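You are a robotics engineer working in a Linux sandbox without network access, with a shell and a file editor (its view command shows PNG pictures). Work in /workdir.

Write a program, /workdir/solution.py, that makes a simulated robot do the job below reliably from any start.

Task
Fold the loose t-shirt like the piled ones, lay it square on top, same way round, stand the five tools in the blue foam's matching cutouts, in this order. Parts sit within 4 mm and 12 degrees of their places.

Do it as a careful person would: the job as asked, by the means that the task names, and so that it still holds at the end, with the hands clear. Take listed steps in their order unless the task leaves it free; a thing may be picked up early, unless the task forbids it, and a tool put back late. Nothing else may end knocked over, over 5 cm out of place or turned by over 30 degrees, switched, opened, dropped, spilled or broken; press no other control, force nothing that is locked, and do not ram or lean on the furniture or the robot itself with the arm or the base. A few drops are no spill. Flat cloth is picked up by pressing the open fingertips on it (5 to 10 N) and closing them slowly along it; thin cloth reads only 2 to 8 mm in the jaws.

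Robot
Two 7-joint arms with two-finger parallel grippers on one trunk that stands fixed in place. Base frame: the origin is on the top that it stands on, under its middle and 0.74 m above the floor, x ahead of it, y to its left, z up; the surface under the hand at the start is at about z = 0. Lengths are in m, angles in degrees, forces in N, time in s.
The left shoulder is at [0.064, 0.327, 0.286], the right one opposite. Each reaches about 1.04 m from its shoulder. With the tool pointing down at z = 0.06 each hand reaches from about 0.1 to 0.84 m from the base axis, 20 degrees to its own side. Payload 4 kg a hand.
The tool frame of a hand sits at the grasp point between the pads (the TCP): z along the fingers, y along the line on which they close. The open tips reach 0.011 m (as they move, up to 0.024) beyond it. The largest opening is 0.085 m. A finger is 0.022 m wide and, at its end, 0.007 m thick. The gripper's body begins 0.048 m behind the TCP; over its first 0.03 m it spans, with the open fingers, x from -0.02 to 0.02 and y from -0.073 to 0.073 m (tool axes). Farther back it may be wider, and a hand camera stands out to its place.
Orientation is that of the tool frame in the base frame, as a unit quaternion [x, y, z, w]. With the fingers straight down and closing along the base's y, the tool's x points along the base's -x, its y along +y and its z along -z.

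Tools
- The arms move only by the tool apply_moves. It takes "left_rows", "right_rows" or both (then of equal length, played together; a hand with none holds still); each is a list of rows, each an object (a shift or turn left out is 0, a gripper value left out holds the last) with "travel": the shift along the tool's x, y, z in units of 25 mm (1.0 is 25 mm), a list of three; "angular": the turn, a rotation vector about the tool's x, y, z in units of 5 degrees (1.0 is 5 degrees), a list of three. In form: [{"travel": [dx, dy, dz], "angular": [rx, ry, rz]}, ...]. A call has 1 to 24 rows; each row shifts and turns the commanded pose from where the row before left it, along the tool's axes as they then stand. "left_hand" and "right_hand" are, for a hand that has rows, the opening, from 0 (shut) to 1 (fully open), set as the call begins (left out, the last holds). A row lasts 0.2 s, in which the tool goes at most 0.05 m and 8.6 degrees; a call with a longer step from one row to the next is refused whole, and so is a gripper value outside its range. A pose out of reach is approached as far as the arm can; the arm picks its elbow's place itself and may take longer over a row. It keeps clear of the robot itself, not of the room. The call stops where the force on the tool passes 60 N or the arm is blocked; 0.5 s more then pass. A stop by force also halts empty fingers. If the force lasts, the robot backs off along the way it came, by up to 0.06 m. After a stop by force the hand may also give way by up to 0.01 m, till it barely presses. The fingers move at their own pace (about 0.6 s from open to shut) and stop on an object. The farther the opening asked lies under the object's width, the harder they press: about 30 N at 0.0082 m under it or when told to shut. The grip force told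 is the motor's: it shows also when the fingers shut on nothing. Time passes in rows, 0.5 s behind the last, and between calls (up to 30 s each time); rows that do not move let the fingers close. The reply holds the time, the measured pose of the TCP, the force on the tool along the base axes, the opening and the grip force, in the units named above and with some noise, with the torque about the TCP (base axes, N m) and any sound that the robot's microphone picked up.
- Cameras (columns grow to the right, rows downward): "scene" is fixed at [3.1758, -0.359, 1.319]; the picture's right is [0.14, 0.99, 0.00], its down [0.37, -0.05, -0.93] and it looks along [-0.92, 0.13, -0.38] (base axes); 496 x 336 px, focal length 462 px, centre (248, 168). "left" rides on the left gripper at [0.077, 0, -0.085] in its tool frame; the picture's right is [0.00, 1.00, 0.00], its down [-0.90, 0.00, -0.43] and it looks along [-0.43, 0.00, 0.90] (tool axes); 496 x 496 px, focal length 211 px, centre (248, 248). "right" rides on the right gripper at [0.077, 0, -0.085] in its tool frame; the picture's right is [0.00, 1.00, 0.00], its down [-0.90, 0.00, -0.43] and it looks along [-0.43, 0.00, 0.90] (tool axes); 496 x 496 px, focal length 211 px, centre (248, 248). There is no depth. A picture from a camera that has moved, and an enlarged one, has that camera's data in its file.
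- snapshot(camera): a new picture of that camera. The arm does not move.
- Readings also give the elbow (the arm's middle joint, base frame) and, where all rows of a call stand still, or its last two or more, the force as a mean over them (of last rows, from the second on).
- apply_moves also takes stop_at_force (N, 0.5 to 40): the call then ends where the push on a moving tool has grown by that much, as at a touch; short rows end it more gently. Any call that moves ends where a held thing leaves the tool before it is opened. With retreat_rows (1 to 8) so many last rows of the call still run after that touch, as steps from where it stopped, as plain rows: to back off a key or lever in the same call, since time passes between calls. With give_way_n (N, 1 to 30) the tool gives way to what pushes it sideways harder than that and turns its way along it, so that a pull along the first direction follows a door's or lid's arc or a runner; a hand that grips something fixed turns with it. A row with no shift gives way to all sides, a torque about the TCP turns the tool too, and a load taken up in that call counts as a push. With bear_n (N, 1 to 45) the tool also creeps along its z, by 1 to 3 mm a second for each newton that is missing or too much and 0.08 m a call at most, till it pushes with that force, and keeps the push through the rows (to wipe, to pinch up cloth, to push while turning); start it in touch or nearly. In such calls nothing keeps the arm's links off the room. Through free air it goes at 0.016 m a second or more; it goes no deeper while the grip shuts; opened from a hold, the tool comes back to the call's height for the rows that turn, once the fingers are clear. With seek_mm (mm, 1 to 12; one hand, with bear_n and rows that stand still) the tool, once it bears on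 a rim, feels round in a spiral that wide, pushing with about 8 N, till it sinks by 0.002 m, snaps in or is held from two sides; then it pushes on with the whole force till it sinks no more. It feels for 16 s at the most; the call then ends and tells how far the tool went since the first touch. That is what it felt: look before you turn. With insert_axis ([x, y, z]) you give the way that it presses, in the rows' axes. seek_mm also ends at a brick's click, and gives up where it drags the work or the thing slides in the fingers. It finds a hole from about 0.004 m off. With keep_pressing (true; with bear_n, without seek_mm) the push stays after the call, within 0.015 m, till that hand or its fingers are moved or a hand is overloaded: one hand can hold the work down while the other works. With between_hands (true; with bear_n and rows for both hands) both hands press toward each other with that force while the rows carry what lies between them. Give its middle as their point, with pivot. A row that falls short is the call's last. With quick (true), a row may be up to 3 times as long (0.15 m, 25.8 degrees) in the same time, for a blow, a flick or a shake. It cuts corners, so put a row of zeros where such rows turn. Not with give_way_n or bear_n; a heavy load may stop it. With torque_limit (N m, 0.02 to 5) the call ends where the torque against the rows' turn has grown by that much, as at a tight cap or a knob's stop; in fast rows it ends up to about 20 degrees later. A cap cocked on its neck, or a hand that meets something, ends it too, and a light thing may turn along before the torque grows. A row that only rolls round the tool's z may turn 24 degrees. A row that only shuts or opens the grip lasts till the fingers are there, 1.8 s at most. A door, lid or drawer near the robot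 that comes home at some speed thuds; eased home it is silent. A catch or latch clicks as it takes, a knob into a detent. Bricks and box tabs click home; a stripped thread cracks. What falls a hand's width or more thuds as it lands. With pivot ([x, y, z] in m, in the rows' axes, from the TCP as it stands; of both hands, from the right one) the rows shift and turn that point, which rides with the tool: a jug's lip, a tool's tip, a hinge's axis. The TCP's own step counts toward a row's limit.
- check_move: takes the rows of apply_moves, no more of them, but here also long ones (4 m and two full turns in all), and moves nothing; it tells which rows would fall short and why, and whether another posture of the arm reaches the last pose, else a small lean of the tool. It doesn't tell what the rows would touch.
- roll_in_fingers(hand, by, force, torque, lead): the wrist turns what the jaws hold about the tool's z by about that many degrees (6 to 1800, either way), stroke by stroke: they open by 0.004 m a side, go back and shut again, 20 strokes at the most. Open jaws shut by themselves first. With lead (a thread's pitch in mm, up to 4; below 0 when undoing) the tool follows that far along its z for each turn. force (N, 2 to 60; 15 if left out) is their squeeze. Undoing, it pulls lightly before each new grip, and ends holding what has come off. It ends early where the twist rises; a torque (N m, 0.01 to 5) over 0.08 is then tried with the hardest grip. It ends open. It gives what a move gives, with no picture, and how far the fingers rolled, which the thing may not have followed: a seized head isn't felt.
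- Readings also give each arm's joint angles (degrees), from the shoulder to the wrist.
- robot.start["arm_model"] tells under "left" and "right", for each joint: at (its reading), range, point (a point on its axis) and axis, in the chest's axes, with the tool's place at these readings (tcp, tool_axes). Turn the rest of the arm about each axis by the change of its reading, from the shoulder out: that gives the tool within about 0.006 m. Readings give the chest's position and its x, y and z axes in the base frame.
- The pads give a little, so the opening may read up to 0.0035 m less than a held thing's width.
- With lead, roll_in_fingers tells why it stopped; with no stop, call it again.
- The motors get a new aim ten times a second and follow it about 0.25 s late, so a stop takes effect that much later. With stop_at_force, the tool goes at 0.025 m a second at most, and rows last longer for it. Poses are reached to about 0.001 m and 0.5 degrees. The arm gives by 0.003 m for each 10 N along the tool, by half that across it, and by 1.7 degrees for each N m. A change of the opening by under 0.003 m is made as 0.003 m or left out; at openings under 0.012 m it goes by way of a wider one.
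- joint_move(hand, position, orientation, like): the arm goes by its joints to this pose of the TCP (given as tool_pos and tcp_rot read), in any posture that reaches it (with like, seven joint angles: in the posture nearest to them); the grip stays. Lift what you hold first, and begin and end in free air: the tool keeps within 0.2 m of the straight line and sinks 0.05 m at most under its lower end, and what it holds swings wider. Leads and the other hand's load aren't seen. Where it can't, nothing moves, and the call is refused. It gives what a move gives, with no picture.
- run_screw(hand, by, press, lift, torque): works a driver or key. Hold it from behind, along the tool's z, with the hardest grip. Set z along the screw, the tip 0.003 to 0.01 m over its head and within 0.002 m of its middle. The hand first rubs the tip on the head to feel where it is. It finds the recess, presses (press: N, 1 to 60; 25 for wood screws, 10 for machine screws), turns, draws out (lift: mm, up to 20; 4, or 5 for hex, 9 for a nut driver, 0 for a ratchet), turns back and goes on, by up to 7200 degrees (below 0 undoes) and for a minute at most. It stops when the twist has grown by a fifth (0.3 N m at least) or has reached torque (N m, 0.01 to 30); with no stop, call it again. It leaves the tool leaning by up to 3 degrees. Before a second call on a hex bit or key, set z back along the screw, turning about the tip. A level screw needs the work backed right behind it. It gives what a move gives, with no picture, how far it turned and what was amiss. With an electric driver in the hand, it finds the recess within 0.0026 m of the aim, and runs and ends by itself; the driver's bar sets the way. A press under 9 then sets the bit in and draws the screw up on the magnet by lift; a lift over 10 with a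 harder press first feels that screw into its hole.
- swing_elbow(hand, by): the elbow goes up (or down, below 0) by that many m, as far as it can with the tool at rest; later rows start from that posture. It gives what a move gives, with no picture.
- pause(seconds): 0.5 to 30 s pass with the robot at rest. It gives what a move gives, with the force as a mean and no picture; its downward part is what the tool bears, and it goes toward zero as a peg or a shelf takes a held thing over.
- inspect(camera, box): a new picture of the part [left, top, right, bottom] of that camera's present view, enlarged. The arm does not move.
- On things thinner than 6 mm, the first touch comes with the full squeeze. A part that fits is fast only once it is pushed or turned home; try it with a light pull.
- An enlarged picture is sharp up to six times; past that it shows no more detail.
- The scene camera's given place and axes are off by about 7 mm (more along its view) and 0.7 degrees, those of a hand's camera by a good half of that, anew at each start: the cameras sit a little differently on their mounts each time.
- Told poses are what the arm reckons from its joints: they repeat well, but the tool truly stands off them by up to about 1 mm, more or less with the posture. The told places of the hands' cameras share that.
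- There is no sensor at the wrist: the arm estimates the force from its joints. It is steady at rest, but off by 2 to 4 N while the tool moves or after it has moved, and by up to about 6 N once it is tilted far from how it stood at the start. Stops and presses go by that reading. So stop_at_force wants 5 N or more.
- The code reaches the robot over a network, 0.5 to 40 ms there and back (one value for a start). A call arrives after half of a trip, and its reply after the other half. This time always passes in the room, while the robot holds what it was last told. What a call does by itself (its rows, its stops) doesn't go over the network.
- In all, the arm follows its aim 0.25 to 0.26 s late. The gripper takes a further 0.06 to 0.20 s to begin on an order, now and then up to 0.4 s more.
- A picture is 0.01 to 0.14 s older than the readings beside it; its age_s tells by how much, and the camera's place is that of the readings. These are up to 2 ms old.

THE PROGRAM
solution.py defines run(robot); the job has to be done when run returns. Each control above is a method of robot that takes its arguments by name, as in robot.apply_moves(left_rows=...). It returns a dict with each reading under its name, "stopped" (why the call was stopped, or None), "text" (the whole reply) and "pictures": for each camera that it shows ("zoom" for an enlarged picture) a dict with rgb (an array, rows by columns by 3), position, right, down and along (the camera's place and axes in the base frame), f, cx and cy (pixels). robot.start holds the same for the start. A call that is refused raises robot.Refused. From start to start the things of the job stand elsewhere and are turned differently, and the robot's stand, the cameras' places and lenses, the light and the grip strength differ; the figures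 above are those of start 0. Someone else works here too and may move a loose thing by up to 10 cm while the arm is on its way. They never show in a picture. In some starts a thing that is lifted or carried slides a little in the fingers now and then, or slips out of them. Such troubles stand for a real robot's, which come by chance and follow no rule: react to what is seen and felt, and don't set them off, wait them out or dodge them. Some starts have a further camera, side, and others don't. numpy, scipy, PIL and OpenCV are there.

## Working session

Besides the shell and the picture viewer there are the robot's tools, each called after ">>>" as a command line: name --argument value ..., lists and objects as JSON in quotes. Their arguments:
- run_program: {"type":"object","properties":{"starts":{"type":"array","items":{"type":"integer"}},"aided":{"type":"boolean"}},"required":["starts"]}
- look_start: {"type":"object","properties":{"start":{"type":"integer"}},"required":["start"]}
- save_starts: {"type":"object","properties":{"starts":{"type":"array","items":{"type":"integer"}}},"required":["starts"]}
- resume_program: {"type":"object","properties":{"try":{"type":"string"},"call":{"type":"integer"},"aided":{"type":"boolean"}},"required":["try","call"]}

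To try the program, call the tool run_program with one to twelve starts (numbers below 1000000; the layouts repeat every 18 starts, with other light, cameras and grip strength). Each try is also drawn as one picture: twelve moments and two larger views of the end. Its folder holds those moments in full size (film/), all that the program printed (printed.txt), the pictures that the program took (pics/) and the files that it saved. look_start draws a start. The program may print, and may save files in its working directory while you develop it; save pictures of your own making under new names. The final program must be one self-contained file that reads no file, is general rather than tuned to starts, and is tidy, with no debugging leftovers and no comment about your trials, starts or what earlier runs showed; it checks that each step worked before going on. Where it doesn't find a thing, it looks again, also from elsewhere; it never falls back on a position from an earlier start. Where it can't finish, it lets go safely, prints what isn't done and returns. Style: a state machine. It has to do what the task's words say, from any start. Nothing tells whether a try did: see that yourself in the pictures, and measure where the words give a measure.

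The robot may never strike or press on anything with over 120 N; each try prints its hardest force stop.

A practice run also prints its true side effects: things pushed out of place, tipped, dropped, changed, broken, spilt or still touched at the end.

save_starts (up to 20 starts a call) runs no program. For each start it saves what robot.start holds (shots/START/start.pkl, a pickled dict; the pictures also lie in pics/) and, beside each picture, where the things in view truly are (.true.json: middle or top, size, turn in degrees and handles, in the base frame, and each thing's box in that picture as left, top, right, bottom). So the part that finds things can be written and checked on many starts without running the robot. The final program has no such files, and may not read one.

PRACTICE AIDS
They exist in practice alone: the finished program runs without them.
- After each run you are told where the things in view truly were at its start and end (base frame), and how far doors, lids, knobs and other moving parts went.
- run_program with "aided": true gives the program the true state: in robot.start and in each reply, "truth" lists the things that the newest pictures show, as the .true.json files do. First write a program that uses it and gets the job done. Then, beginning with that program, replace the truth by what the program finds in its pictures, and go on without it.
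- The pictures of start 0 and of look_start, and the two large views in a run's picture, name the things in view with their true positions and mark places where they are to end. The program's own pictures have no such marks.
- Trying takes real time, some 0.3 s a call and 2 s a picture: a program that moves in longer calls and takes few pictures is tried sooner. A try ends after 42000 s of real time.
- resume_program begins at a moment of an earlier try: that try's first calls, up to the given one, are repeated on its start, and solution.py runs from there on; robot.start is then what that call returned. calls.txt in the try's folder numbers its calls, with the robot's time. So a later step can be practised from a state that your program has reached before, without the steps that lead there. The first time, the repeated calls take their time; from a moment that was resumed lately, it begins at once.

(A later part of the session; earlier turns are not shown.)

```bash
cd /workdir; cat fin/i_fold.py fin/j_job.py
```

```text
# ----------------------------------------------------------------------------------- folding

SHIRT_LENGTH = 0.654        # from the hem to the collar's tips, less what the fold takes
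HEM_GRIP_WIDTH, SHOULDER_GRIP_WIDTH = 0.429, 0.37
HALF_FOLD_LENGTH = 0.364
HALVE_RISE = 0.01           # of the left shoulder over the right one: it lengthens the side that is folded first
SIDE_LINE = 0.138           # from the shirt's middle to the line by which it is hung for the side folds
FOLD_GRIP, FOLD_STRETCH = 0.028, 0.012
FOLD_LEAN = 30              # the right hand has to lean this much over the pile, so it takes the fold leaning
LOST_GAP, WEAK_SQUEEZE = 0.0012, 12

# Ways of the fingertips in the drapes. SPREAD: (x, z, share of the sag that a bunched corner is given).
SPREAD_UP = [(0.38, 0.49, 0.7), (0.275, 0.705, 1)]
SPREAD_DOWN = [(0.285, 0.675, 1), (0.485, 0.55, 1), (0.605, 0.37, 1), (0.5, 0.25, 1), (0.6, 0.13, 0.7), (0.54, 0.05, 0)]
HALVE_UP = [(0.31, 0.4), (0.235, 0.635)]
HALVE_DOWN = [(0.255, 0.59), (0.465, 0.485), (0.605, 0.285), (0.42, 0.125)]
PILE_OUT = [(-0.11, 0.41), (-0.04, 0.335), (0.2, 0.31)]     # (across the pile, z)
PILE_BACK = [(-0.117, 0.054)]
PATS = [vec(0.165, 0.115), vec(0.12, 0.125), vec(0.165, -0.115)]        # in the pile's frame


def pair(middle, across, width, z, facings, step=LONG_STEP, rise=0.0):
    """Poses of both hands on a line; the left one lies toward the heading across, and is higher by rise."""
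    half = (width * heading(across) + rise * Z) / 2
    return {hand: Pose(at_height(middle, z) + SIDE[hand] * half, facing, step=step)
            for hand, facing in zip(HANDS, facings)}


def leaning(poses, tilt, yaw):
    """The poses, with the right hand tilted against the heading yaw, and across it as its reach calls for."""
    tip = poses['right'].tip + 0.011 * np.sin(np.radians(tilt)) * Z
    extra = block(range(-30, 31), range(-35, 36), (0,))
    leans = (extra + tilt * X) @ turn(Z * (yaw + 180)).T
    toll = 20 * arm_angles('right', tip, leans)[3] + np.linalg.norm(extra * (2, 1, 0), axis=1)
    return {**poses, 'right': replace(poses['right'], tip=tip, lean=leans[np.argmin(toll)])}


class Folding:
    """The three drapes that fold the shirt."""

    def __init__(self, scene):
        self.scene, self.rig = scene, scene.rig
        self.holds = False
        self.hem_depth = 0.09       # how far under the collar's tips the hem of the halved shirt lies

    def pinch(self, places, facings, opening, force, tilt=0):
        """Takes up the cloth at a place for each hand; gives the middle between the grips, and their distance."""
        def poses(z, step):
            return leaning({hand: Pose(at_height(places[hand], z), facing, step=step)
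                            for hand, facing in zip(HANDS, facings)}, tilt, facings[0])

        goals = poses(0.16, LONG_STEP)
        for hand in sorted(HANDS, key=lambda h: -apart(goals[h].tip, self.rig.tip(OTHER[h]))):
            self.rig.travel(hand, goals[hand])
        low = 0.008 + fingertip_reach(opening) - TCP_TO_TIP
        self.rig.move(poses(0.06, LONG_STEP), poses(low, 0.025), fingers=opening)
        if any(self.scene.shirt.has_moved(self.rig.view(hand), places[hand]) for hand in HANDS):
            raise Setback('the shirt has moved')
        self.rig.stay(HANDS, rows=5, bear_n=force)
        self.rig.stay(HANDS, fingers=0, bear_n=force)
        for _ in range(3):
            weak = [hand for hand in HANDS if self.rig.squeeze(hand) < WEAK_SQUEEZE]
            if weak:
                self.rig.stay(weak, fingers=0.0125)
                self.rig.stay(weak, fingers=0)
        self.holds = True
        self.check_hold()
        tips = [self.rig.tip(hand) for hand in HANDS]
        return at_height(np.mean(tips, axis=0), 0), apart(*tips)

    def check_hold(self):
        if min(self.rig.gap(hand) for hand in HANDS) < LOST_GAP:
            raise Setback('the shirt is not in both hands')

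    def drape(self, *legs, settle=0):
        self.rig.move(*legs, settle=settle)
        self.check_hold()

    def let_go(self, opening=0.04):
        self.rig.stay(HANDS, fingers=opening)
        self.holds = False
        self.rig.move({hand: Pose(self.rig.tip(hand) + 0.12 * Z) for hand in HANDS})

    def put_down(self):
        """Lowers whatever of the shirt is held onto the table."""
        tips = {hand: self.rig.tip(hand) for hand in HANDS}
        middle, height = np.mean(list(tips.values()), axis=0), min(tip[2] for tip in tips.values())
        if height > 0.1:
            shift = vec(0.45, 0.05) - middle if height > 0.2 else 0 * Z
            with suppress(Setback):
                self.rig.move({hand: Pose(at_height(tip + shift, 0.06), step=0.035) for hand, tip in tips.items()})
        self.let_go()

    def spread(self):
        """Hangs the shirt by its hem and lays its shoulders down flat, with the rest in pleats behind them."""
        shirt = self.scene.look_at_shirt(vec(0.44, 0.26))
        corners, yaw = shirt.hem_corners()
        if not 0.3 < apart(*corners.values()) < 0.48 or abs(yaw) > 35:
            raise Setback('the hem is not in view')
        sag = {hand: 0.055 * (shirt.roughness(corners[hand]) > 0.19) for hand in HANDS}
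        places = {hand: corners[hand] - turn(Z * yaw) @ vec(0.02, 0.012 * SIDE[hand]) for hand in HANDS}
        middle, width = self.pinch(places, (yaw, yaw), 0.042, 7)

        def legs(way, step):
            return [{hand: Pose(vec(x, 0.01 + SIDE[hand] * HEM_GRIP_WIDTH / 2, z - share * sag[hand]), 0, step=step)
                     for hand in HANDS} for x, z, share in way]

        self.drape(pair(middle, yaw + 90, width + 0.015, 0.06, (yaw, yaw)))
        self.drape(pair(vec(0.48, 0.11), 90, 0.41, 0.28, (0, 0)), *legs(SPREAD_UP, LONG_STEP), settle=2)
        self.drape(*legs(SPREAD_DOWN, 0.04))
        self.let_go(WIDE_OPEN)

    def halve(self):
        """Hangs the shirt by its shoulders, lays its lower half down and the upper half back over it."""
        collar, yaw = self.scene.look_at_shirt(vec(0.4, 0.0)).collar(0.006)
        depth = neckline(SHOULDER_GRIP_WIDTH / 2) + 0.02
        places = {hand: collar + turn(Z * yaw) @ vec(depth, SIDE[hand] * SHOULDER_GRIP_WIDTH / 2) for hand in HANDS}
        middle, width = self.pinch(places, (yaw - 180, yaw + 180), 0.042, 7)
        facings, y = (-180, 180), -0.015
        self.drape(pair(middle + 0.02 * X, yaw + 90, width, 0.15, facings),
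                   *(pair(vec(x, y), 90, width, z, facings, rise=HALVE_RISE) for x, z in HALVE_UP), settle=2)
        self.drape(*(pair(vec(x, y), 90, width, z, facings, 0.042, HALVE_RISE) for x, z in HALVE_DOWN))
        lower = Cloth([self.rig.view(hand) for hand in HANDS], vec(0.35, y), 0.003)
        left, right = (lower.span(vec(0, y + side * SIDE_LINE), X)[0] for side in (1, -1))
        skew = np.clip(np.degrees((right - left) / (2 * SIDE_LINE)), -3.5, 3.5)
        tips = (left + right) / 2 - (2 * HALF_FOLD_LENGTH - SHIRT_LENGTH)
        end = np.clip(tips + depth - 0.007, 0.255, 0.33)
        self.drape(pair(vec(end, y), 90 + skew, width, 0.012, facings, 0.04))
        self.let_go()
        collar, yaw, _ = self.look_at_half()
        self.hem_depth = (vec(right, y - SIDE_LINE) - collar) @ heading(yaw)

    def look_at_half(self):
        """The halved shirt's collar, the heading from there to its stripe, and its length."""
        shirt = self.scene.look_at_shirt(vec(0.4, -0.015))
        collar, stripes = shirt.collar(0.012)[0], shirt.stripes()
        if not stripes:
            raise Setback('the halved shirt does not lie flat')
        yaw = (angle_of(stripes[0].centre - collar) + wrap(stripes[0].yaw + 90, 180)) / 2
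        return collar, yaw, shirt.span(collar, heading(yaw))[1]

    def lay_on_pile(self):
        """Hangs the halved shirt by a line beside its middle and drapes it on the pile, sides underneath."""
        collar, yaw, length = self.look_at_half()
        line = collar - SIDE_LINE * heading(yaw + 90)
        shoulder, fold = self.scene.shirt.span(line, heading(yaw))
        near, far = max(shoulder + 0.018, self.hem_depth + 0.014), fold - FOLD_GRIP
        places = {'left': line + near * heading(yaw), 'right': line + far * heading(yaw)}
        pile = self.scene.pile
        middle, width = self.pinch(places, (yaw, yaw + 175), 0.06, 10, FOLD_LEAN)
        target = pile.centre + ((near + far - length) / 2 + 0.003) * heading(pile.yaw)

        def line_at(place, turned, z, step=0.045):
            poses = pair(place, turned + 180, width + FOLD_STRETCH, z, (turned, turned + 175), step)
            return leaning(poses, FOLD_LEAN, turned)

        def over_pile(across, z):
            return line_at(target + across * heading(pile.yaw + 90), pile.yaw, z, 0.04)

        self.drape(line_at(middle, yaw, 0.1), line_at(middle + 0.04 * Y, -45, 0.27),
                   line_at(vec(0.36, 0.04), pile.yaw, 0.45), line_at(vec(0.3, 0.17), pile.yaw, 0.59))
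        self.drape(over_pile(-0.13, 0.59), settle=2)
        for way in (PILE_OUT, PILE_BACK):
            self.drape(*(over_pile(across, z) for across, z in way))
        self.scene.shirt, self.scene.pile_top = None, 0.09
        self.let_go(0.034)
        self.rig.move({'right': Pose(vec(0.42, 0.1, 0.25), 60)}, {'right': ASIDE['right']})

    def pat(self):
        """Presses the corners of the folded end flat: the cloth rolls there rather than creases."""
        pile = self.scene.pile
        for spot in PATS:
            place = pile.centre + turn(Z * pile.yaw) @ spot

            def at(z, step=LONG_STEP):
                return {'left': Pose(at_height(place, z), handy('left', place, pile.yaw + 90), 0 * Z, step)}

            self.rig.move(at(0.125), fingers=0)
            self.rig.move(at(0.11), at(0.058, 0.02))
            self.rig.stay(['left'], rows=3, bear_n=12)
            self.rig.move(at(0.11, 0.015), at(0.125))

    def check(self):
        """Whether the folded shirt lies square on the pile, by its outline and its stripe."""
        pile = self.scene.pile
        packet = Cloth([self.scene.look('left', pile.centre, 0.34, 0)], pile.centre, 0.06)
        beyond = (abs(pile.local(packet.outline)) - (FOLDED_LENGTH / 2, FOLDED_WIDTH / 2)).max(axis=1)
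        centred = any(abs(pile.local(stripe.centre) - (STRIPE_ON_PILE, 0)).max() < 0.025 for stripe in packet.stripes())
        if np.percentile(beyond, 95) > 0.015 or beyond.max() > 0.03 or not centred:
            raise Setback('the shirt does not lie square on the pile')


# ----------------------------------------------------------------------------- state machine

class Job:
    """Each state is a method that begins by looking and raises Setback if it did not work; then it is tried again."""

    # state: (tries, next state, next state once the tries are used up, what is then left undone)
    STATES = {
        'calibrate': (3, 'survey', 'retire', 'the whole job'),
        'survey': (2, 'park_tools', 'retire', 'the whole job'),
        'park_tools': (8, 'clear_foam', 'stand_tools', 'folding the shirt'),
        'clear_foam': (3, 'spread', 'return_foam', 'folding the shirt'),
        'spread': (4, 'halve', 'return_foam', 'folding the shirt'),
        'halve': (3, 'fetch_pile', 'return_foam', 'folding the shirt'),
        'fetch_pile': (3, 'lay_on_pile', 'return_pile', 'laying the shirt on the pile'),
        'lay_on_pile': (3, 'pat_fold', 'return_pile', 'laying the shirt on the pile'),
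        'pat_fold': (2, 'check_fold', 'check_fold', 'pressing the fold flat'),
        'check_fold': (1, 'return_pile', 'return_pile', 'laying the shirt square'),
        'return_pile': (3, 'return_foam', 'return_foam', 'putting the pile back'),
        'return_foam': (3, 'stand_tools', 'stand_tools', 'putting the foam back'),
        'stand_tools': (10, 'retire', 'retire', 'standing all tools in the foam'),
        'retire': (2, None, None, 'drawing the hands back'),
    }

    def __init__(self, robot):
        self.rig = Rig(robot)
        self.scene = Scene(self.rig)
        self.tools, self.folding = ToolWork(self.scene), Folding(self.scene)
        self.foam_home = self.pile_home = None
        self.queue = list(TOOLS)

    def run(self):
        state, failures, undone = 'calibrate', 0, []
        while state:
            tries, after_success, after_failure, task = self.STATES[state]
            try:
                getattr(self, state)()
                state, failures = after_success, 0
            except Setback as setback:
                print(f'{state}: {setback}')
                self.let_go()
                failures += 1
                if failures == tries:
                    undone.append(task)
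                    state, failures = after_failure, 0
        print('Not done: ' + '; '.join(undone) if undone else 'Done.')

    def let_go(self):
        """Puts down what the hands hold, and lifts them clear."""
        with suppress(Setback):
            if self.tools.grasp:
                self.tools.put_aside()
            if self.folding.holds:
                self.folding.put_down()
        for hand in HANDS:
            with suppress(Setback):
                if self.rig.tip(hand)[2] < SAFE_HEIGHT - 0.015:
                    self.rig.stay([hand], fingers=self.rig.gap(hand) + 0.008)
                    self.rig.rise([hand])

    def calibrate(self):
        for hand in HANDS:
            self.rig.travel(hand, ASIDE[hand])
            self.rig.view(hand)
        for hand in HANDS:
            self.scene.calibrate(hand)

    def survey(self):
        self.scene.look_at_foam('right')
        self.scene.survey_tools()
        self.scene.look_at_pile()
        self.scene.look_at_shirt(vec(0.44, 0.26))

    def park_tools(self):
        def order(tool):
            sighting = self.scene.sightings.get(tool.name)
            return (0, sighting.centre[1]) if sighting and sighting.centre[1] < 0.15 else (1, -TOOLS.index(tool))

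        for tool in sorted(TOOLS, key=order):
            if not self.tools.is_parked(tool):
                self.tools.park(tool)

    def clear_foam(self):
        self.foam_home = self.foam_home or self.scene.look_at_foam('right').outline
        self.tools.drag_foam(replace(self.foam_home, centre=vec(0.115, -0.115), yaw=90))

    def spread(self):
        self.folding.spread()

    def halve(self):
        self.folding.halve()

    def fetch_pile(self):
        """Slides the pile beside the shirt, turned so that both hands reach along its side."""
        self.pile_home = self.pile_home or replace(self.scene.look_at_pile())
        edge = min(self.scene.shirt.outline[:, 1].max(), 0.28)
        goal = replace(self.pile_home, centre=vec(0.425, max(0.475, edge + 0.21)), yaw=-87)
        slide_pile(self.scene, goal, (0.013, 0.013, 4.5), (-0.08, 0.67, edge, 1.05))

    def lay_on_pile(self):
        self.folding.lay_on_pile()

    def pat_fold(self):
        self.folding.pat()

    def check_fold(self):
        self.folding.check()

    def return_pile(self):
        if self.pile_home:
            slide_pile(self.scene, self.pile_home, (0.014, 0.014, 6), (-0.1, 0.67, 0.1, 1.05))

    def return_foam(self):
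        if self.foam_home:
            self.tools.drag_foam(self.foam_home)

    def stand_tools(self):
        """A tool that gives trouble goes to the end of the queue. At last all are looked at once more."""
        for tool in list(self.queue):
            self.queue.append(self.queue.pop(0))
            if not self.tools.is_seated(tool):
                self.tools.insert(tool)
        for tool in TOOLS:
            self.tools.check_seat(tool)

    def retire(self):
        for hand in HANDS:
            self.rig.withdraw(hand)


def run(robot):
    Job(robot).run()
```

```bash
cd /workdir; cp -r fin dev/fin_020; cat /tmp/ed.py; cat dev/wrap.py; cat dev/x5.py; cat /tmp/L.py; cat /tmp/pl2.py; cat /tmp/hl.py
```

```text
def sub(f,a,b):
    p=f if f[0]=='/' else '/workdir/fin/'+f; s=open(p).read(); assert s.count(a)==1,(f,s.count(a),a); open(p,'w').write(s.replace(a,b))
def between(f,a,b,new):
    p=f if f[0]=='/' else '/workdir/fin/'+f; s=open(p).read(); assert s.count(a)==1,(f,s.count(a),a); i=s.index(a); j=s.index(b,i+1) if b else len(s); open(p,'w').write(s[:i]+new+s[j:])


# ===== development wrapper
import json as _json, pickle as _pickle, time as _time, traceback as _tb
np.set_printoptions(precision=4, suppress=True, linewidth=200)
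_T0 = _time.time(); D = {'n': 0, 'truth': {}, 'state': '', 'k': 0}
def log(*a): print(*a, file=open('log.txt', 'a'), flush=True)
_call = Rig.call
def _logged_call(self, control, **a):
    D['n'] += 1
    if D['n'] > 900: raise RuntimeError('call limit')
    r = _call(self, control, **a)
    D['fresh'] = r.get('truth') or []
    folded = sorted([t for t in D['fresh'] if t['name'].startswith('folded')], key=lambda t: -t['centre'][2])
    if folded: D['slabs'] = folded
    for t in D['fresh']:
        o = D['truth'].get(t['name']); g = D['job'].tools.grasp
        if o and 'shirt' not in t['name'] and apart(o['centre'], t['centre']) > .008 and not (g and g.sighting.tool.name in t['name']): log('   MOVED', t['name'], o['centre'], t['centre'], t.get('tilt'))
        D['truth'][t['name']] = t
    if control not in ('snapshot', 'inspect'):
        hs = [h for h in HANDS if h + '_rows' in a or a.get('hand') == h]
        log(f"[{D['n']}] {control[:5]} t={r['t']} real={_time.time()-_T0:.0f}", {k: v for k, v in a.items() if k in ('bear_n', 'stop_at_force')} or '',
            *[f"| {h[0]} {self.tip(h)} f{self.pose(h).facing:.0f} g{self.gap(h)*1000:.1f} F{r[h+'_contact_force']} gf{self.squeeze(h)} q{np.round(r[h+'_joint angles']).astype(int)}" for h in hs], r['stopped'] or '')
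        if 'short' in r['text'] or 'thud' in r['text']: log('   TEXT', [l for l in r['text'].split('\n') if 'short' in l or 'thud' in l])
    elif a['camera'] in HANDS:
        p = r['pictures'].get('zoom') or r['pictures'][a['camera']]; h = a['camera']; D['last'] = (p, h)
        name = f"v{D['n']:03d}{h[0]}"
        _json.dump({'truth': D['fresh'], 'pos': self.frame(h)[0].tolist(), 'rot': self.frame(h)[1].tolist(), 'gap': self.gap(h), 'mount': self.mount[h].tolist(), 'tint': np.array(self.tint.get(h, Z)).tolist(), 'state': D['state'], 'cam': {k: np.array(v).tolist() for k, v in p.items() if k != 'rgb'}}, open(name + '.json', 'w'))
        cv2.imwrite(name + '.png', np.asarray(p['rgb'])[..., ::-1])
    return r
Rig.call = _logged_call
def watch(rig, name, c=(.4, .25, .15), r=.6):
    p = rig.robot.start['pictures']['scene']
    if not 1 < p['position'][0] < 4: return
    d = np.array(c) - p['position']; z = d @ p['along']; u = (p['cx'] + p['f'] * (d @ p['right']) / z, p['cy'] + p['f'] * (d @ p['down']) / z)
    k = p['f'] * r / np.linalg.norm(d); H, W = p['rgb'].shape[:2]
    q = rig.call('inspect', camera='scene', box=[int(v) for v in (max(0, u[0]-k), max(0, u[1]-k*.68), min(W, u[0]+k), min(H, u[1]+k*.68))])['pictures']['zoom']
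    cv2.imwrite(name + '.png', np.asarray(q['rgb'])[..., ::-1])
def spy(cls, name, after):
    f = getattr(cls, name)
    def g(self, *a, **k):
        r = f(self, *a, **k)
        try: after(self, r, *a)
        except Exception: log('spy failed', name, _tb.format_exc())
        return r
    setattr(cls, name, g)
def _true(name): return ([t for t in D['fresh'] if name in t['name']] or [None])[0]
def _spot(self, r, tool, view, place, radius):
    t = _true(tool.name)
    if r or radius < .1: log('   spot', tool.name, f"v{D['n']:03d}", r and (r.centre, 'q', round(r.quality, 2), 'stands' if r.stands else r.axes[2]), t and ('err', r and ((r.centre - t['centre']) * 1000).round(1), r and round(wrap(r.footprint.yaw - t['yaw'], 180), 1), 'tilt', t.get('tilt')))
spy(Scene, 'spot', _spot)
spy(Scene, 'calibrate', lambda s, r, h: log('   mount', h, s.rig.mount[h]))
spy(Scene, 'look_at_foam', lambda s, r, h: log('   foam', r.outline.centre, round(r.outline.yaw, 1), {n: c.centre[:2] for n, c in r.cutouts.items()}, _true('foam') and (_true('foam')['centre'], _true('foam')['yaw'])))
spy(Scene, 'look_at_pile', lambda s, r: log('   pile', f"v{D['n']:03d}", r.centre, round(r.yaw, 1), round(r.length, 3), round(r.width, 3), [(t['centre'], t['yaw']) for t in D.get('slabs', [])]))
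spy(Scene, 'look_at_shirt', lambda s, r, p: log('   SHIRT', f"v{D['n']:03d}", {k: v for k, v in D['truth'].get('crew t-shirt', {}).items() if k not in ('box', 'name')}))
_make_push = make_push
def make_push(rig, p):
    r = _make_push(rig, p); log('   PUSH', np.round([p.place.real, p.place.imag, p.yaw, p.course, p.bend, p.length], 3), 'expected', r[0], round(r[1], 1)); return r
spy(Foam, 'has_moved', lambda s, r, v: log('   foam moved?', f"v{D['n']:03d}", r))
spy(Cloth, 'has_moved', lambda s, r, v, p: log('   shirt moved?', f"v{D['n']:03d}", r))
spy(ToolWork, 'feel_down', lambda s, r, *a: log('   touch', round(r, 4)))
spy(Cloth, 'collar', lambda s, r, *a: log('   collar', r))
spy(Folding, 'look_at_half', lambda s, r: log('   half', r, 'hem', s.hem_depth))
def _state(name):
    f = getattr(Job, name)
    def g(self):
        D['state'] = name; log('STATE', name, 'call', D['n'])
        if name in SKIP: return
        try: f(self)
        except Setback as e: log('SETBACK', name, e); raise
        finally:
            if name in AFTER: AFTER[name](self)
    setattr(Job, name, g)
SKIP, AFTER = set(), {}
for _n in Job.STATES: _state(_n)
def variant(key): pass
def run(robot):
    key = KEYS.get(tuple(np.round(robot.start['left_tool_pos'], 3))); log('START', key); variant(key)
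    job = Job(robot); D['job'] = job
    try: job.run()
    except Exception: log(_tb.format_exc()); print('CRASH', _tb.format_exc()[-200:])
def shirt_log(tag): log('   T', tag, {k: v for k, v in D['truth'].get('crew t-shirt', {}).items() if k not in ('box', 'name')})
PLAN = {9: [('penlight', 0)], 1: [('padlock', 0)], 4: [('penlight', 0)], 13: [('padlock', 90)]}
def variant(key): D['topple'] = PLAN.get(key, [])
def after_lay(job): watch(job.rig, 'wo', at_height(job.scene.pile.centre, .05), .26)
def after_check(job):
    log('   slabs', D.get('slabs')); log('   topview', f"v{D['n']:03d}"); shirt_log('patted'); watch(job.rig, 'wp', at_height(job.scene.pile.centre, .05), .26)
AFTER['lay_on_pile'] = after_lay
AFTER['check_fold'] = after_check
AFTER['retire'] = lambda job: (watch(job.rig, 'wend', (.25, .74, .05), .3), shirt_log('end'))
def topple(job):
    tw, rig = job.tools, job.rig
    for name, side in D['topple']:
        try:
            tool = [t for t in TOOLS if t.name == name][0]; s = job.scene.locate(tool); hand = nearer_hand(s.centre)
            place, _ = tw.roomiest(hand, tool, places_at(hand, .55), np.arange(-.15, .08, .02)); b = azimuth(hand, place)
            tw.take(s, place); tw.carry(place, b + side)
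            z = .06 if side else .05
            rig.move({hand: Pose(at_height(place, .09), b + side, 0 * Z)}, {hand: Pose(at_height(place, .09), b + side, 62 * heading(b))}, {hand: Pose(at_height(place, z), b + side, 62 * heading(b), .02)})
            tw.grasp = None; job.scene.sightings[name].centre = at_height(place, s.centre[2])
            rig.stay([hand], fingers=rig.gap(hand) + .015)
            with suppress(Setback): rig.move({hand: Pose(at_height(place - .08 * heading(b), z + .03), b + side, 62 * heading(b))})
            rig.move({hand: Pose(at_height(place - .05 * heading(b), .2))}); log('   TOPPLED', name)
        except Setback as e: log('   topple failed', e); job.let_go()
    D['topple'] = []
AFTER['return_foam'] = topple
import sys,json,cv2,numpy as np,glob,importlib.util,types
sys.path.insert(0,'/workdir/dev')
from vis import W,tile,lab
S=types.ModuleType('S'); sys.modules['S']=S
exec(compile(''.join(open(f).read() for f in sorted(glob.glob('/workdir/fin/?_*.py'))),'fin','exec'),S.__dict__)
np.set_printoptions(precision=4,suppress=True,linewidth=200)
def J(p): return json.load(open(p+'.json'))
def V(p,mount=None,tint=None):
    j=J(p); cam={k:np.array(v) for k,v in j['cam'].items()}; cam['rgb']=cv2.imread(p+'.png')[...,::-1]
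    v=S.View(cam,np.array(j['pos']),np.array(j['rot']),j['gap'],np.array(j['mount'] if mount is None else mount),np.array(j['tint'] if tint is None else tint)); v.truth=j['truth']; v.name=p.split('runs/')[-1].replace('_start','_'); v.state=j['state']
    return v
def P(run,n): return glob.glob(f'/workdir/runs/{run.replace("_","_start")}/v{n:03d}?.png')[0][:-4]
def show(ims,n,out='a'): W('/workdir/v/'+out+'.png',tile(ims,n))
def u8(a): return np.clip(a,0,255).astype(np.uint8).copy()
import sys,re; sys.path.insert(0,'/tmp')
from L import *
from dataclasses import replace
tool=[t for t in S.TOOLS if t.name=='penlight'][0]
blk=S.COLOURS['black']
S.COLOURS['dark']=lambda r,b,v: blk(r,b,v)&((b>.04)|(v<.2))
new=replace(tool,parts=[('dark',tool.parts[0][1]),('dark',tool.parts[1][1]),tool.parts[2]],marks=('black','white'))
seen=set()
for d in sorted(glob.glob('/workdir/runs/01[6-9]_start*')+glob.glob('/workdir/runs/020_start*')):
    L=open(d+'/log.txt').read().split('\n')
    for l in L:
        m=re.match(r'   spot penlight v(\d+) .*tilt\', (\d+)\)',l)
        if not m or int(m[2])<60: continue
        p=glob.glob(f'{d}/v{int(m[1]):03d}?.json')[0][:-5]; j=J(p); t=[t for t in j['truth'] if 'penlight' in t['name']][0]
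        key=(d,tuple(np.round(j['pos'],2)),tuple(np.round(t['centre'],2)))
        if key in seen or t['centre'][2]<0: continue
        seen.add(key); v=V(p); o=[]
        for T in (tool,new):
            s=S.find_tool(v,T,lambda p:[(r,0.0) for r in tool.rests] if S.apart(p,t['centre'])<.07 else [])
            o.append('None'.ljust(38) if not s else ('%s yaw %5.1f q%.2f %s'%(((s.centre-t['centre'])*1000)[:2].round(1),S.wrap(s.footprint.yaw-t['yaw']+90),s.quality,'ST' if s.stands else '')).ljust(38))
        print(d[14:].ljust(12),m[1],'z%.2f'%j['pos'][2],*o)
import sys,re; sys.path.insert(0,'/tmp')
from L import *
for d in sorted(sum([glob.glob(f'/workdir/runs/{r}_start*') for r in sys.argv[1:]],[])):
    txt=open(d+'/log.txt').read().replace('np.float64','').replace('array','')
    if 'STATE halve' not in txt: continue
    part=txt[txt.rindex('STATE halve'):]; part=part[:part.index('STATE',10)]
    L=part.split('\n'); h=[l for l in L if l.startswith('   half')]
    if not h: continue
    c,yaw,length=eval(h[0][8:h[0].index('hem')])
    mv=[l for l in L if l.startswith('[') and '| l' in l and '| r' in l]
    def tips(l): return [np.array(x.split(),float) for x in re.findall(r'\| . \[(.*?)\]',l)]
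    k=[i for i,l in enumerate(mv) if .1<tips(l)[0][2]<.14 and .38<tips(l)[0][0]<.46][0]
    n=int(mv[k][1:mv[k].index(']')]); run=d[14:].replace('_start','_')
    lower=S.Cloth([V(P(run,n+1)),V(P(run,n+2))],S.vec(.35,-.015),.003)
    sp=[lower.span(S.vec(0,-.015+y),S.X)[0] for y in (.138,0,-.138)]
    e=tips(mv[k+1]); t=[t for t in V(P(run,n+1)).truth if t['name']=='crew t-shirt']
    hem=[x[0] for x in t[0]['own_corners'][:2]] if t else None
    gaps=re.findall(r' g(\S+)',mv[k])
    print(run.ljust(9),'hem seen',np.round(sp,3),'true',hem,'end',round(e[0][0],3),round(e[1][0],3),'collar',round(c[0],3),'end-collar %.3f'%((e[0][0]+e[1][0])/2-c[0]),'len %.3f'%length,'fold %.3f'%(c[0]+length),'gaps',gaps)
```

```bash
cd /workdir; cat /tmp/seat.py; python3 /tmp/seat.py 020; python3 /tmp/seat.py 019 | tail -30; cat /tmp/hl2.py; ls /tmp/*.py | tr '\n' ' '
```

```text
import sys,re; sys.path.insert(0,'/tmp')
from L import *
OFF={'tape':(-.0315,.0449),'level':(.0452,.0353),'jar':(-.0335,-.055),'padlock':(.0452,-.0596),'penlight':(.0082,-.012)}
rows=[]
for d in sorted(sum([glob.glob(f'/workdir/runs/{r}_start*') for r in sys.argv[1:]],[])):
    L=open(d+'/log.txt').read().split('\n'); tool=None; first=False
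    for k,l in enumerate(L):
        m=re.match(r'   spot (\w+) v\d+ \(array\(\[(.*?)\]\)',l)
        if m: tool=m[1]; first=True; seen=np.array(eval('['+m[2]+']')); pick=None
        if tool and l.startswith('[') and re.search(r'gf(2|3)\d',l) and first and pick is None:
            pick=np.array(re.search(r'\| . \[(.*?)\]',l)[1].split(),float)
        m=re.match(r'   foam moved\? v(\d+) False',l)
        if m and first:
            t=[x for x in L[k+1:k+5] if x.startswith('   touch')]
            if not t: continue
            first=False
            p=glob.glob(f'{d}/v{int(m[1]):03d}?.json')[0]; j=json.load(open(p))
            T=[x for x in j['truth'] if tool in x['name']]; F=[x for x in j['truth'] if 'foam' in x['name']]
            if not T or not F: continue
            c=np.array(F[0]['centre'][:2])+S.turn(S.Z*S.wrap(F[0]['yaw']-90,180))[:2,:2]@OFF[tool]
            e=(np.array(T[0]['centre'][:2])-c)*1000; ax=np.array(j['rot'])[:2,0]
            rows.append((tool,d[14:].replace('_start','_'),e.round(1),round(S.angle_of(ax)),float(t[0].split()[1]),T[0]['tilt'],None if pick is None else ((pick-seen)[:2]*1000).round(1)))
for name in OFF:
    r=[x for x in rows if x[0]==name]; e=np.array([x[2] for x in r]); ok=np.array([x[4]<.0105 for x in r])
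    print(name,len(r),'ok',ok.sum(),'median',np.median(e,0),'sd ok',e[ok].std(0), 'touch range ok',min(x[4] for x in r),max(x[4] for x in r if x[4]<.0105), 'pick off sd',np.std([x[6] for x in r if x[6] is not None],0))
    for x in r:
        if x[4]>=.0105: print('    ',x[1:])
tape 12 ok 9 median [-0.5  1.1] sd ok [0.7819 0.6254] touch range ok 0.0075 0.0091 pick off sd [0.7006 0.5804]
     ('020_1019', array([-0.5,  3.1]), 90, 0.0217, 0, None)
     ('020_1024', array([-1.5,  3.1]), 90, 0.0223, 1, array([-0.3,  0.7]))
     ('020_13', array([-0.5, -1.9]), 90, 0.0216, 0, None)
level 13 ok 8 median [-0.2  0.7] sd ok [0.857 1.199] touch range ok 0.0079 0.0092 pick off sd [0.7534 0.3736]
     ('020_1013', array([-0.8,  0.5]), 90, 0.0123, 0, array([-0.2, -0.1]))
     ('020_1018', array([-0.2,  0.7]), 89, 0.013, 0, array([-1.2,  0.6]))
     ('020_1020', array([-0.2,  0.7]), 90, 0.0141, 0, array([-1.9,  0.7]))
     ('020_1024', array([-1.2,  1.7]), 89, 0.0213, 0, array([ 1.1, -0.4]))
     ('020_13', array([-1.2, -3.3]), 90, 0.0224, 1, None)
jar 13 ok 11 median [-1.5  0.6] sd ok [1.0833 1.4827] touch range ok 0.0074 0.0087 pick off sd [0.7722 0.4231]
     ('020_1018', array([-1.5, -1. ]), 38, 0.0226, 0, array([0.7, 0.5]))
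     ('020_9', array([-2.5, -4. ]), 38, 0.0209, 0, array([1.1, 0.2]))
padlock 13 ok 7 median [-0.2 -0.4] sd ok [1.1249 1.1697] touch range ok 0.0071 0.0086 pick off sd [1.1126 1.8719]
     ('020_1010', array([-2.2, -2.4]), -91, 0.0231, 0, array([2.7, 3.5]))
     ('020_1013', array([-0.2, -2.4]), -90, 0.0225, 0, array([2.5, 2.9]))
     ('020_1014', array([-2.2,  7.6]), -90, 0.0397, 0, array([2. , 1.4]))
     ('020_1014', array([-1.2, -1.4]), -90, 0.0267, 2, array([-0.3, -1.5]))
     ('020_1018', array([-0.2, -1.4]), -91, 0.028, 2, array([2.2, 2.5]))
     ('020_1019', array([-2.2, -0.4]), -90, 0.0241, 0, None)
penlight 12 ok 10 median [-0.2   0.05] sd ok [0.7537 1.2498] touch range ok 0.0071 0.0098 pick off sd [0.8672 0.6325]
     ('020_1010', array([-1.2, -0. ]), -10, 0.022, 0, array([1.7, 1.3]))
     ('020_1013', array([-1.2,  1. ]), -100, 0.0387, 1, array([1.3, 1.2]))
tape 12 ok 7 median [0.1 0.6] sd ok [1.069  1.0498] touch range ok 0.0068 0.0087 pick off sd [0.7772 0.6129]
     ('019_13', array([0.5, 0.1]), 90, 0.0303, 2, None)
     ('019_187', array([-0.3,  1.6]), 90, 0.0214, 0, array([ 0.3, -0.2]))
     ('019_3', array([ 0.5, -2.9]), 90, 0.0215, 0, array([ 1.3, -1. ]))
     ('019_4', array([-0.5,  1.1]), 91, 0.0218, 0, array([-0.9, -0.7]))
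     ('019_7', array([0.5, 0.1]), 90, 0.0219, 0, array([0.2, 0.7]))
level 12 ok 7 median [0.  0.2] sd ok [1.3168 1.2408] touch range ok 0.0072 0.0079 pick off sd [0.2767 0.3742]
     ('019_0', array([-1.2, -0.3]), 90, 0.0219, 1, array([0.4, 0. ]))
     ('019_1', array([1.8, 0.7]), 90, 0.0122, 0, array([ 0.1, -0.8]))
     ('019_13', array([-0.2, -0.3]), 90, 0.0109, 0, None)
     ('019_14', array([ 0.8, -1.3]), 89, 0.0217, 0, array([ 0.9, -0.3]))
     ('019_4', array([-0.2,  1.7]), 91, 0.0224, 0, array([-0.1,  0.2]))
jar 13 ok 11 median [-0.5  0. ] sd ok [0.8814 0.481 ] touch range ok 0.0076 0.0089 pick off sd [13.0157 59.1292]
     ('019_13', array([6.5, 5. ]), 38, 0.0363, 5, None)
     ('019_43', array([-2.5, -2. ]), 38, 0.0218, 0, None)
padlock 14 ok 7 median [-0.2 -0.4] sd ok [0.9035 1.7613] touch range ok 0.0076 0.008 pick off sd [  5.0067 303.7282]
     ('019_13', array([-0.2,  3.6]), -91, 0.0221, 0, None)
     ('019_15', array([-1.2, -1.4]), -90, 0.0214, 1, array([   18.5, -1024.2]))
     ('019_187', array([-1.2, -0.6]), -91, 0.0211, 0, array([2.9, 3.9]))
     ('019_43', array([ 0.8, -1.4]), -91, 0.0218, 0, None)
     ('019_8', array([-0.2, -2.4]), -90, 0.0399, 2, array([2.7, 3.3]))
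     ('019_9', array([ 1.8, -2.4]), -90, 0.0412, 4, array([2.7, 3.3]))
     ('019_9', array([1.8, 2.6]), -90, 0.012, 1, array([ 0. , -0.9]))
penlight 11 ok 8 median [-0.2  1. ] sd ok [0.5545 0.8484] touch range ok 0.0071 0.0094 pick off sd [  9.6078 122.189 ]
     ('019_0', array([-0.2, -2. ]), -100, 0.0219, 1, array([1.1, 2.2]))
     ('019_4', array([-1.2,  2. ]), -100, 0.0209, 1, array([0.7, 2.2]))
     ('019_8', array([-1.2, -2. ]), -101, 0.0223, 0, array([1.6, 1.3]))
import sys,re; sys.path.insert(0,'/tmp')
from L import *
ims=[]
for run in sys.argv[1:]:
    d=f'/workdir/runs/{run.replace("_","_start")}'
    txt=open(d+'/log.txt').read()
    part=txt[txt.rindex('STATE halve'):]; part=part[:part.index('STATE',10)]
    L=part.split('\n'); mv=[l for l in L if l.startswith('[') and '| l' in l and '| r' in l]
    def tips(l): return [np.array(x.split(),float) for x in re.findall(r'\| . \[(.*?)\]',l)]
    k=[i for i,l in enumerate(mv) if .1<tips(l)[0][2]<.14 and .38<tips(l)[0][0]<.46][0]
    n=int(mv[k][1:mv[k].index(']')])
    sh=[l for l in L if l.startswith('   SHIRT')]; m=int(sh[-1].split()[1][1:]); m0=int(sh[0].split()[1][1:])
    for a,b in ((m0-1,m0),(n+1,n+2),(m-1,m)):
        vs=[V(P(run,a)),V(P(run,b))]
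        plan=S.Plan(vs,(.15,.65,-.40,.38),.003,.0014); im=u8(plan.rgb)
        t=[t for v in vs for t in v.truth if t['name']=='crew t-shirt'][0]
        for c in t['own_corners']+[t['neck']]: cv2.circle(im,(int((c[1]+.4)/.0014),int((c[0]-.15)/.0014)),4,(0,0,255),-1)
        print(run,a,t['own_corners'],t['neck'],t['top_z'])
        ims.append(lab(im,run))
show(ims,3)
/tmp/L.py /tmp/c.py /tmp/c1.py /tmp/ck.py /tmp/cl.py /tmp/dry1.py /tmp/dry2.py /tmp/dry4.py /tmp/dry5.py /tmp/e1.py /tmp/e17.py /tmp/e18.py /tmp/e19.py /tmp/e2.py /tmp/e20.py /tmp/e21.py /tmp/e22.py /tmp/ed.py /tmp/f1.py /tmp/f2.py /tmp/fit.py /tmp/fv.py /tmp/h.py /tmp/h1.py /tmp/h2.py /tmp/held.py /tmp/held2.py /tmp/held3.py /tmp/held4.py /tmp/hl.py /tmp/hl2.py /tmp/hv.py /tmp/lw.py /tmp/m1.py /tmp/ob.py /tmp/ob2.py /tmp/ob3.py /tmp/pk.py /tmp/pk2.py /tmp/pk3.py /tmp/pl.py /tmp/pl2.py /tmp/pl3.py /tmp/pt.py /tmp/seat.py /tmp/t.py /tmp/t1.py /tmp/t2.py /tmp/t3.py /tmp/t4.py /tmp/t5.py /tmp/t6.py /tmp/t7.py /tmp/tr.py /tmp/tv.py /tmp/wv.py 
```

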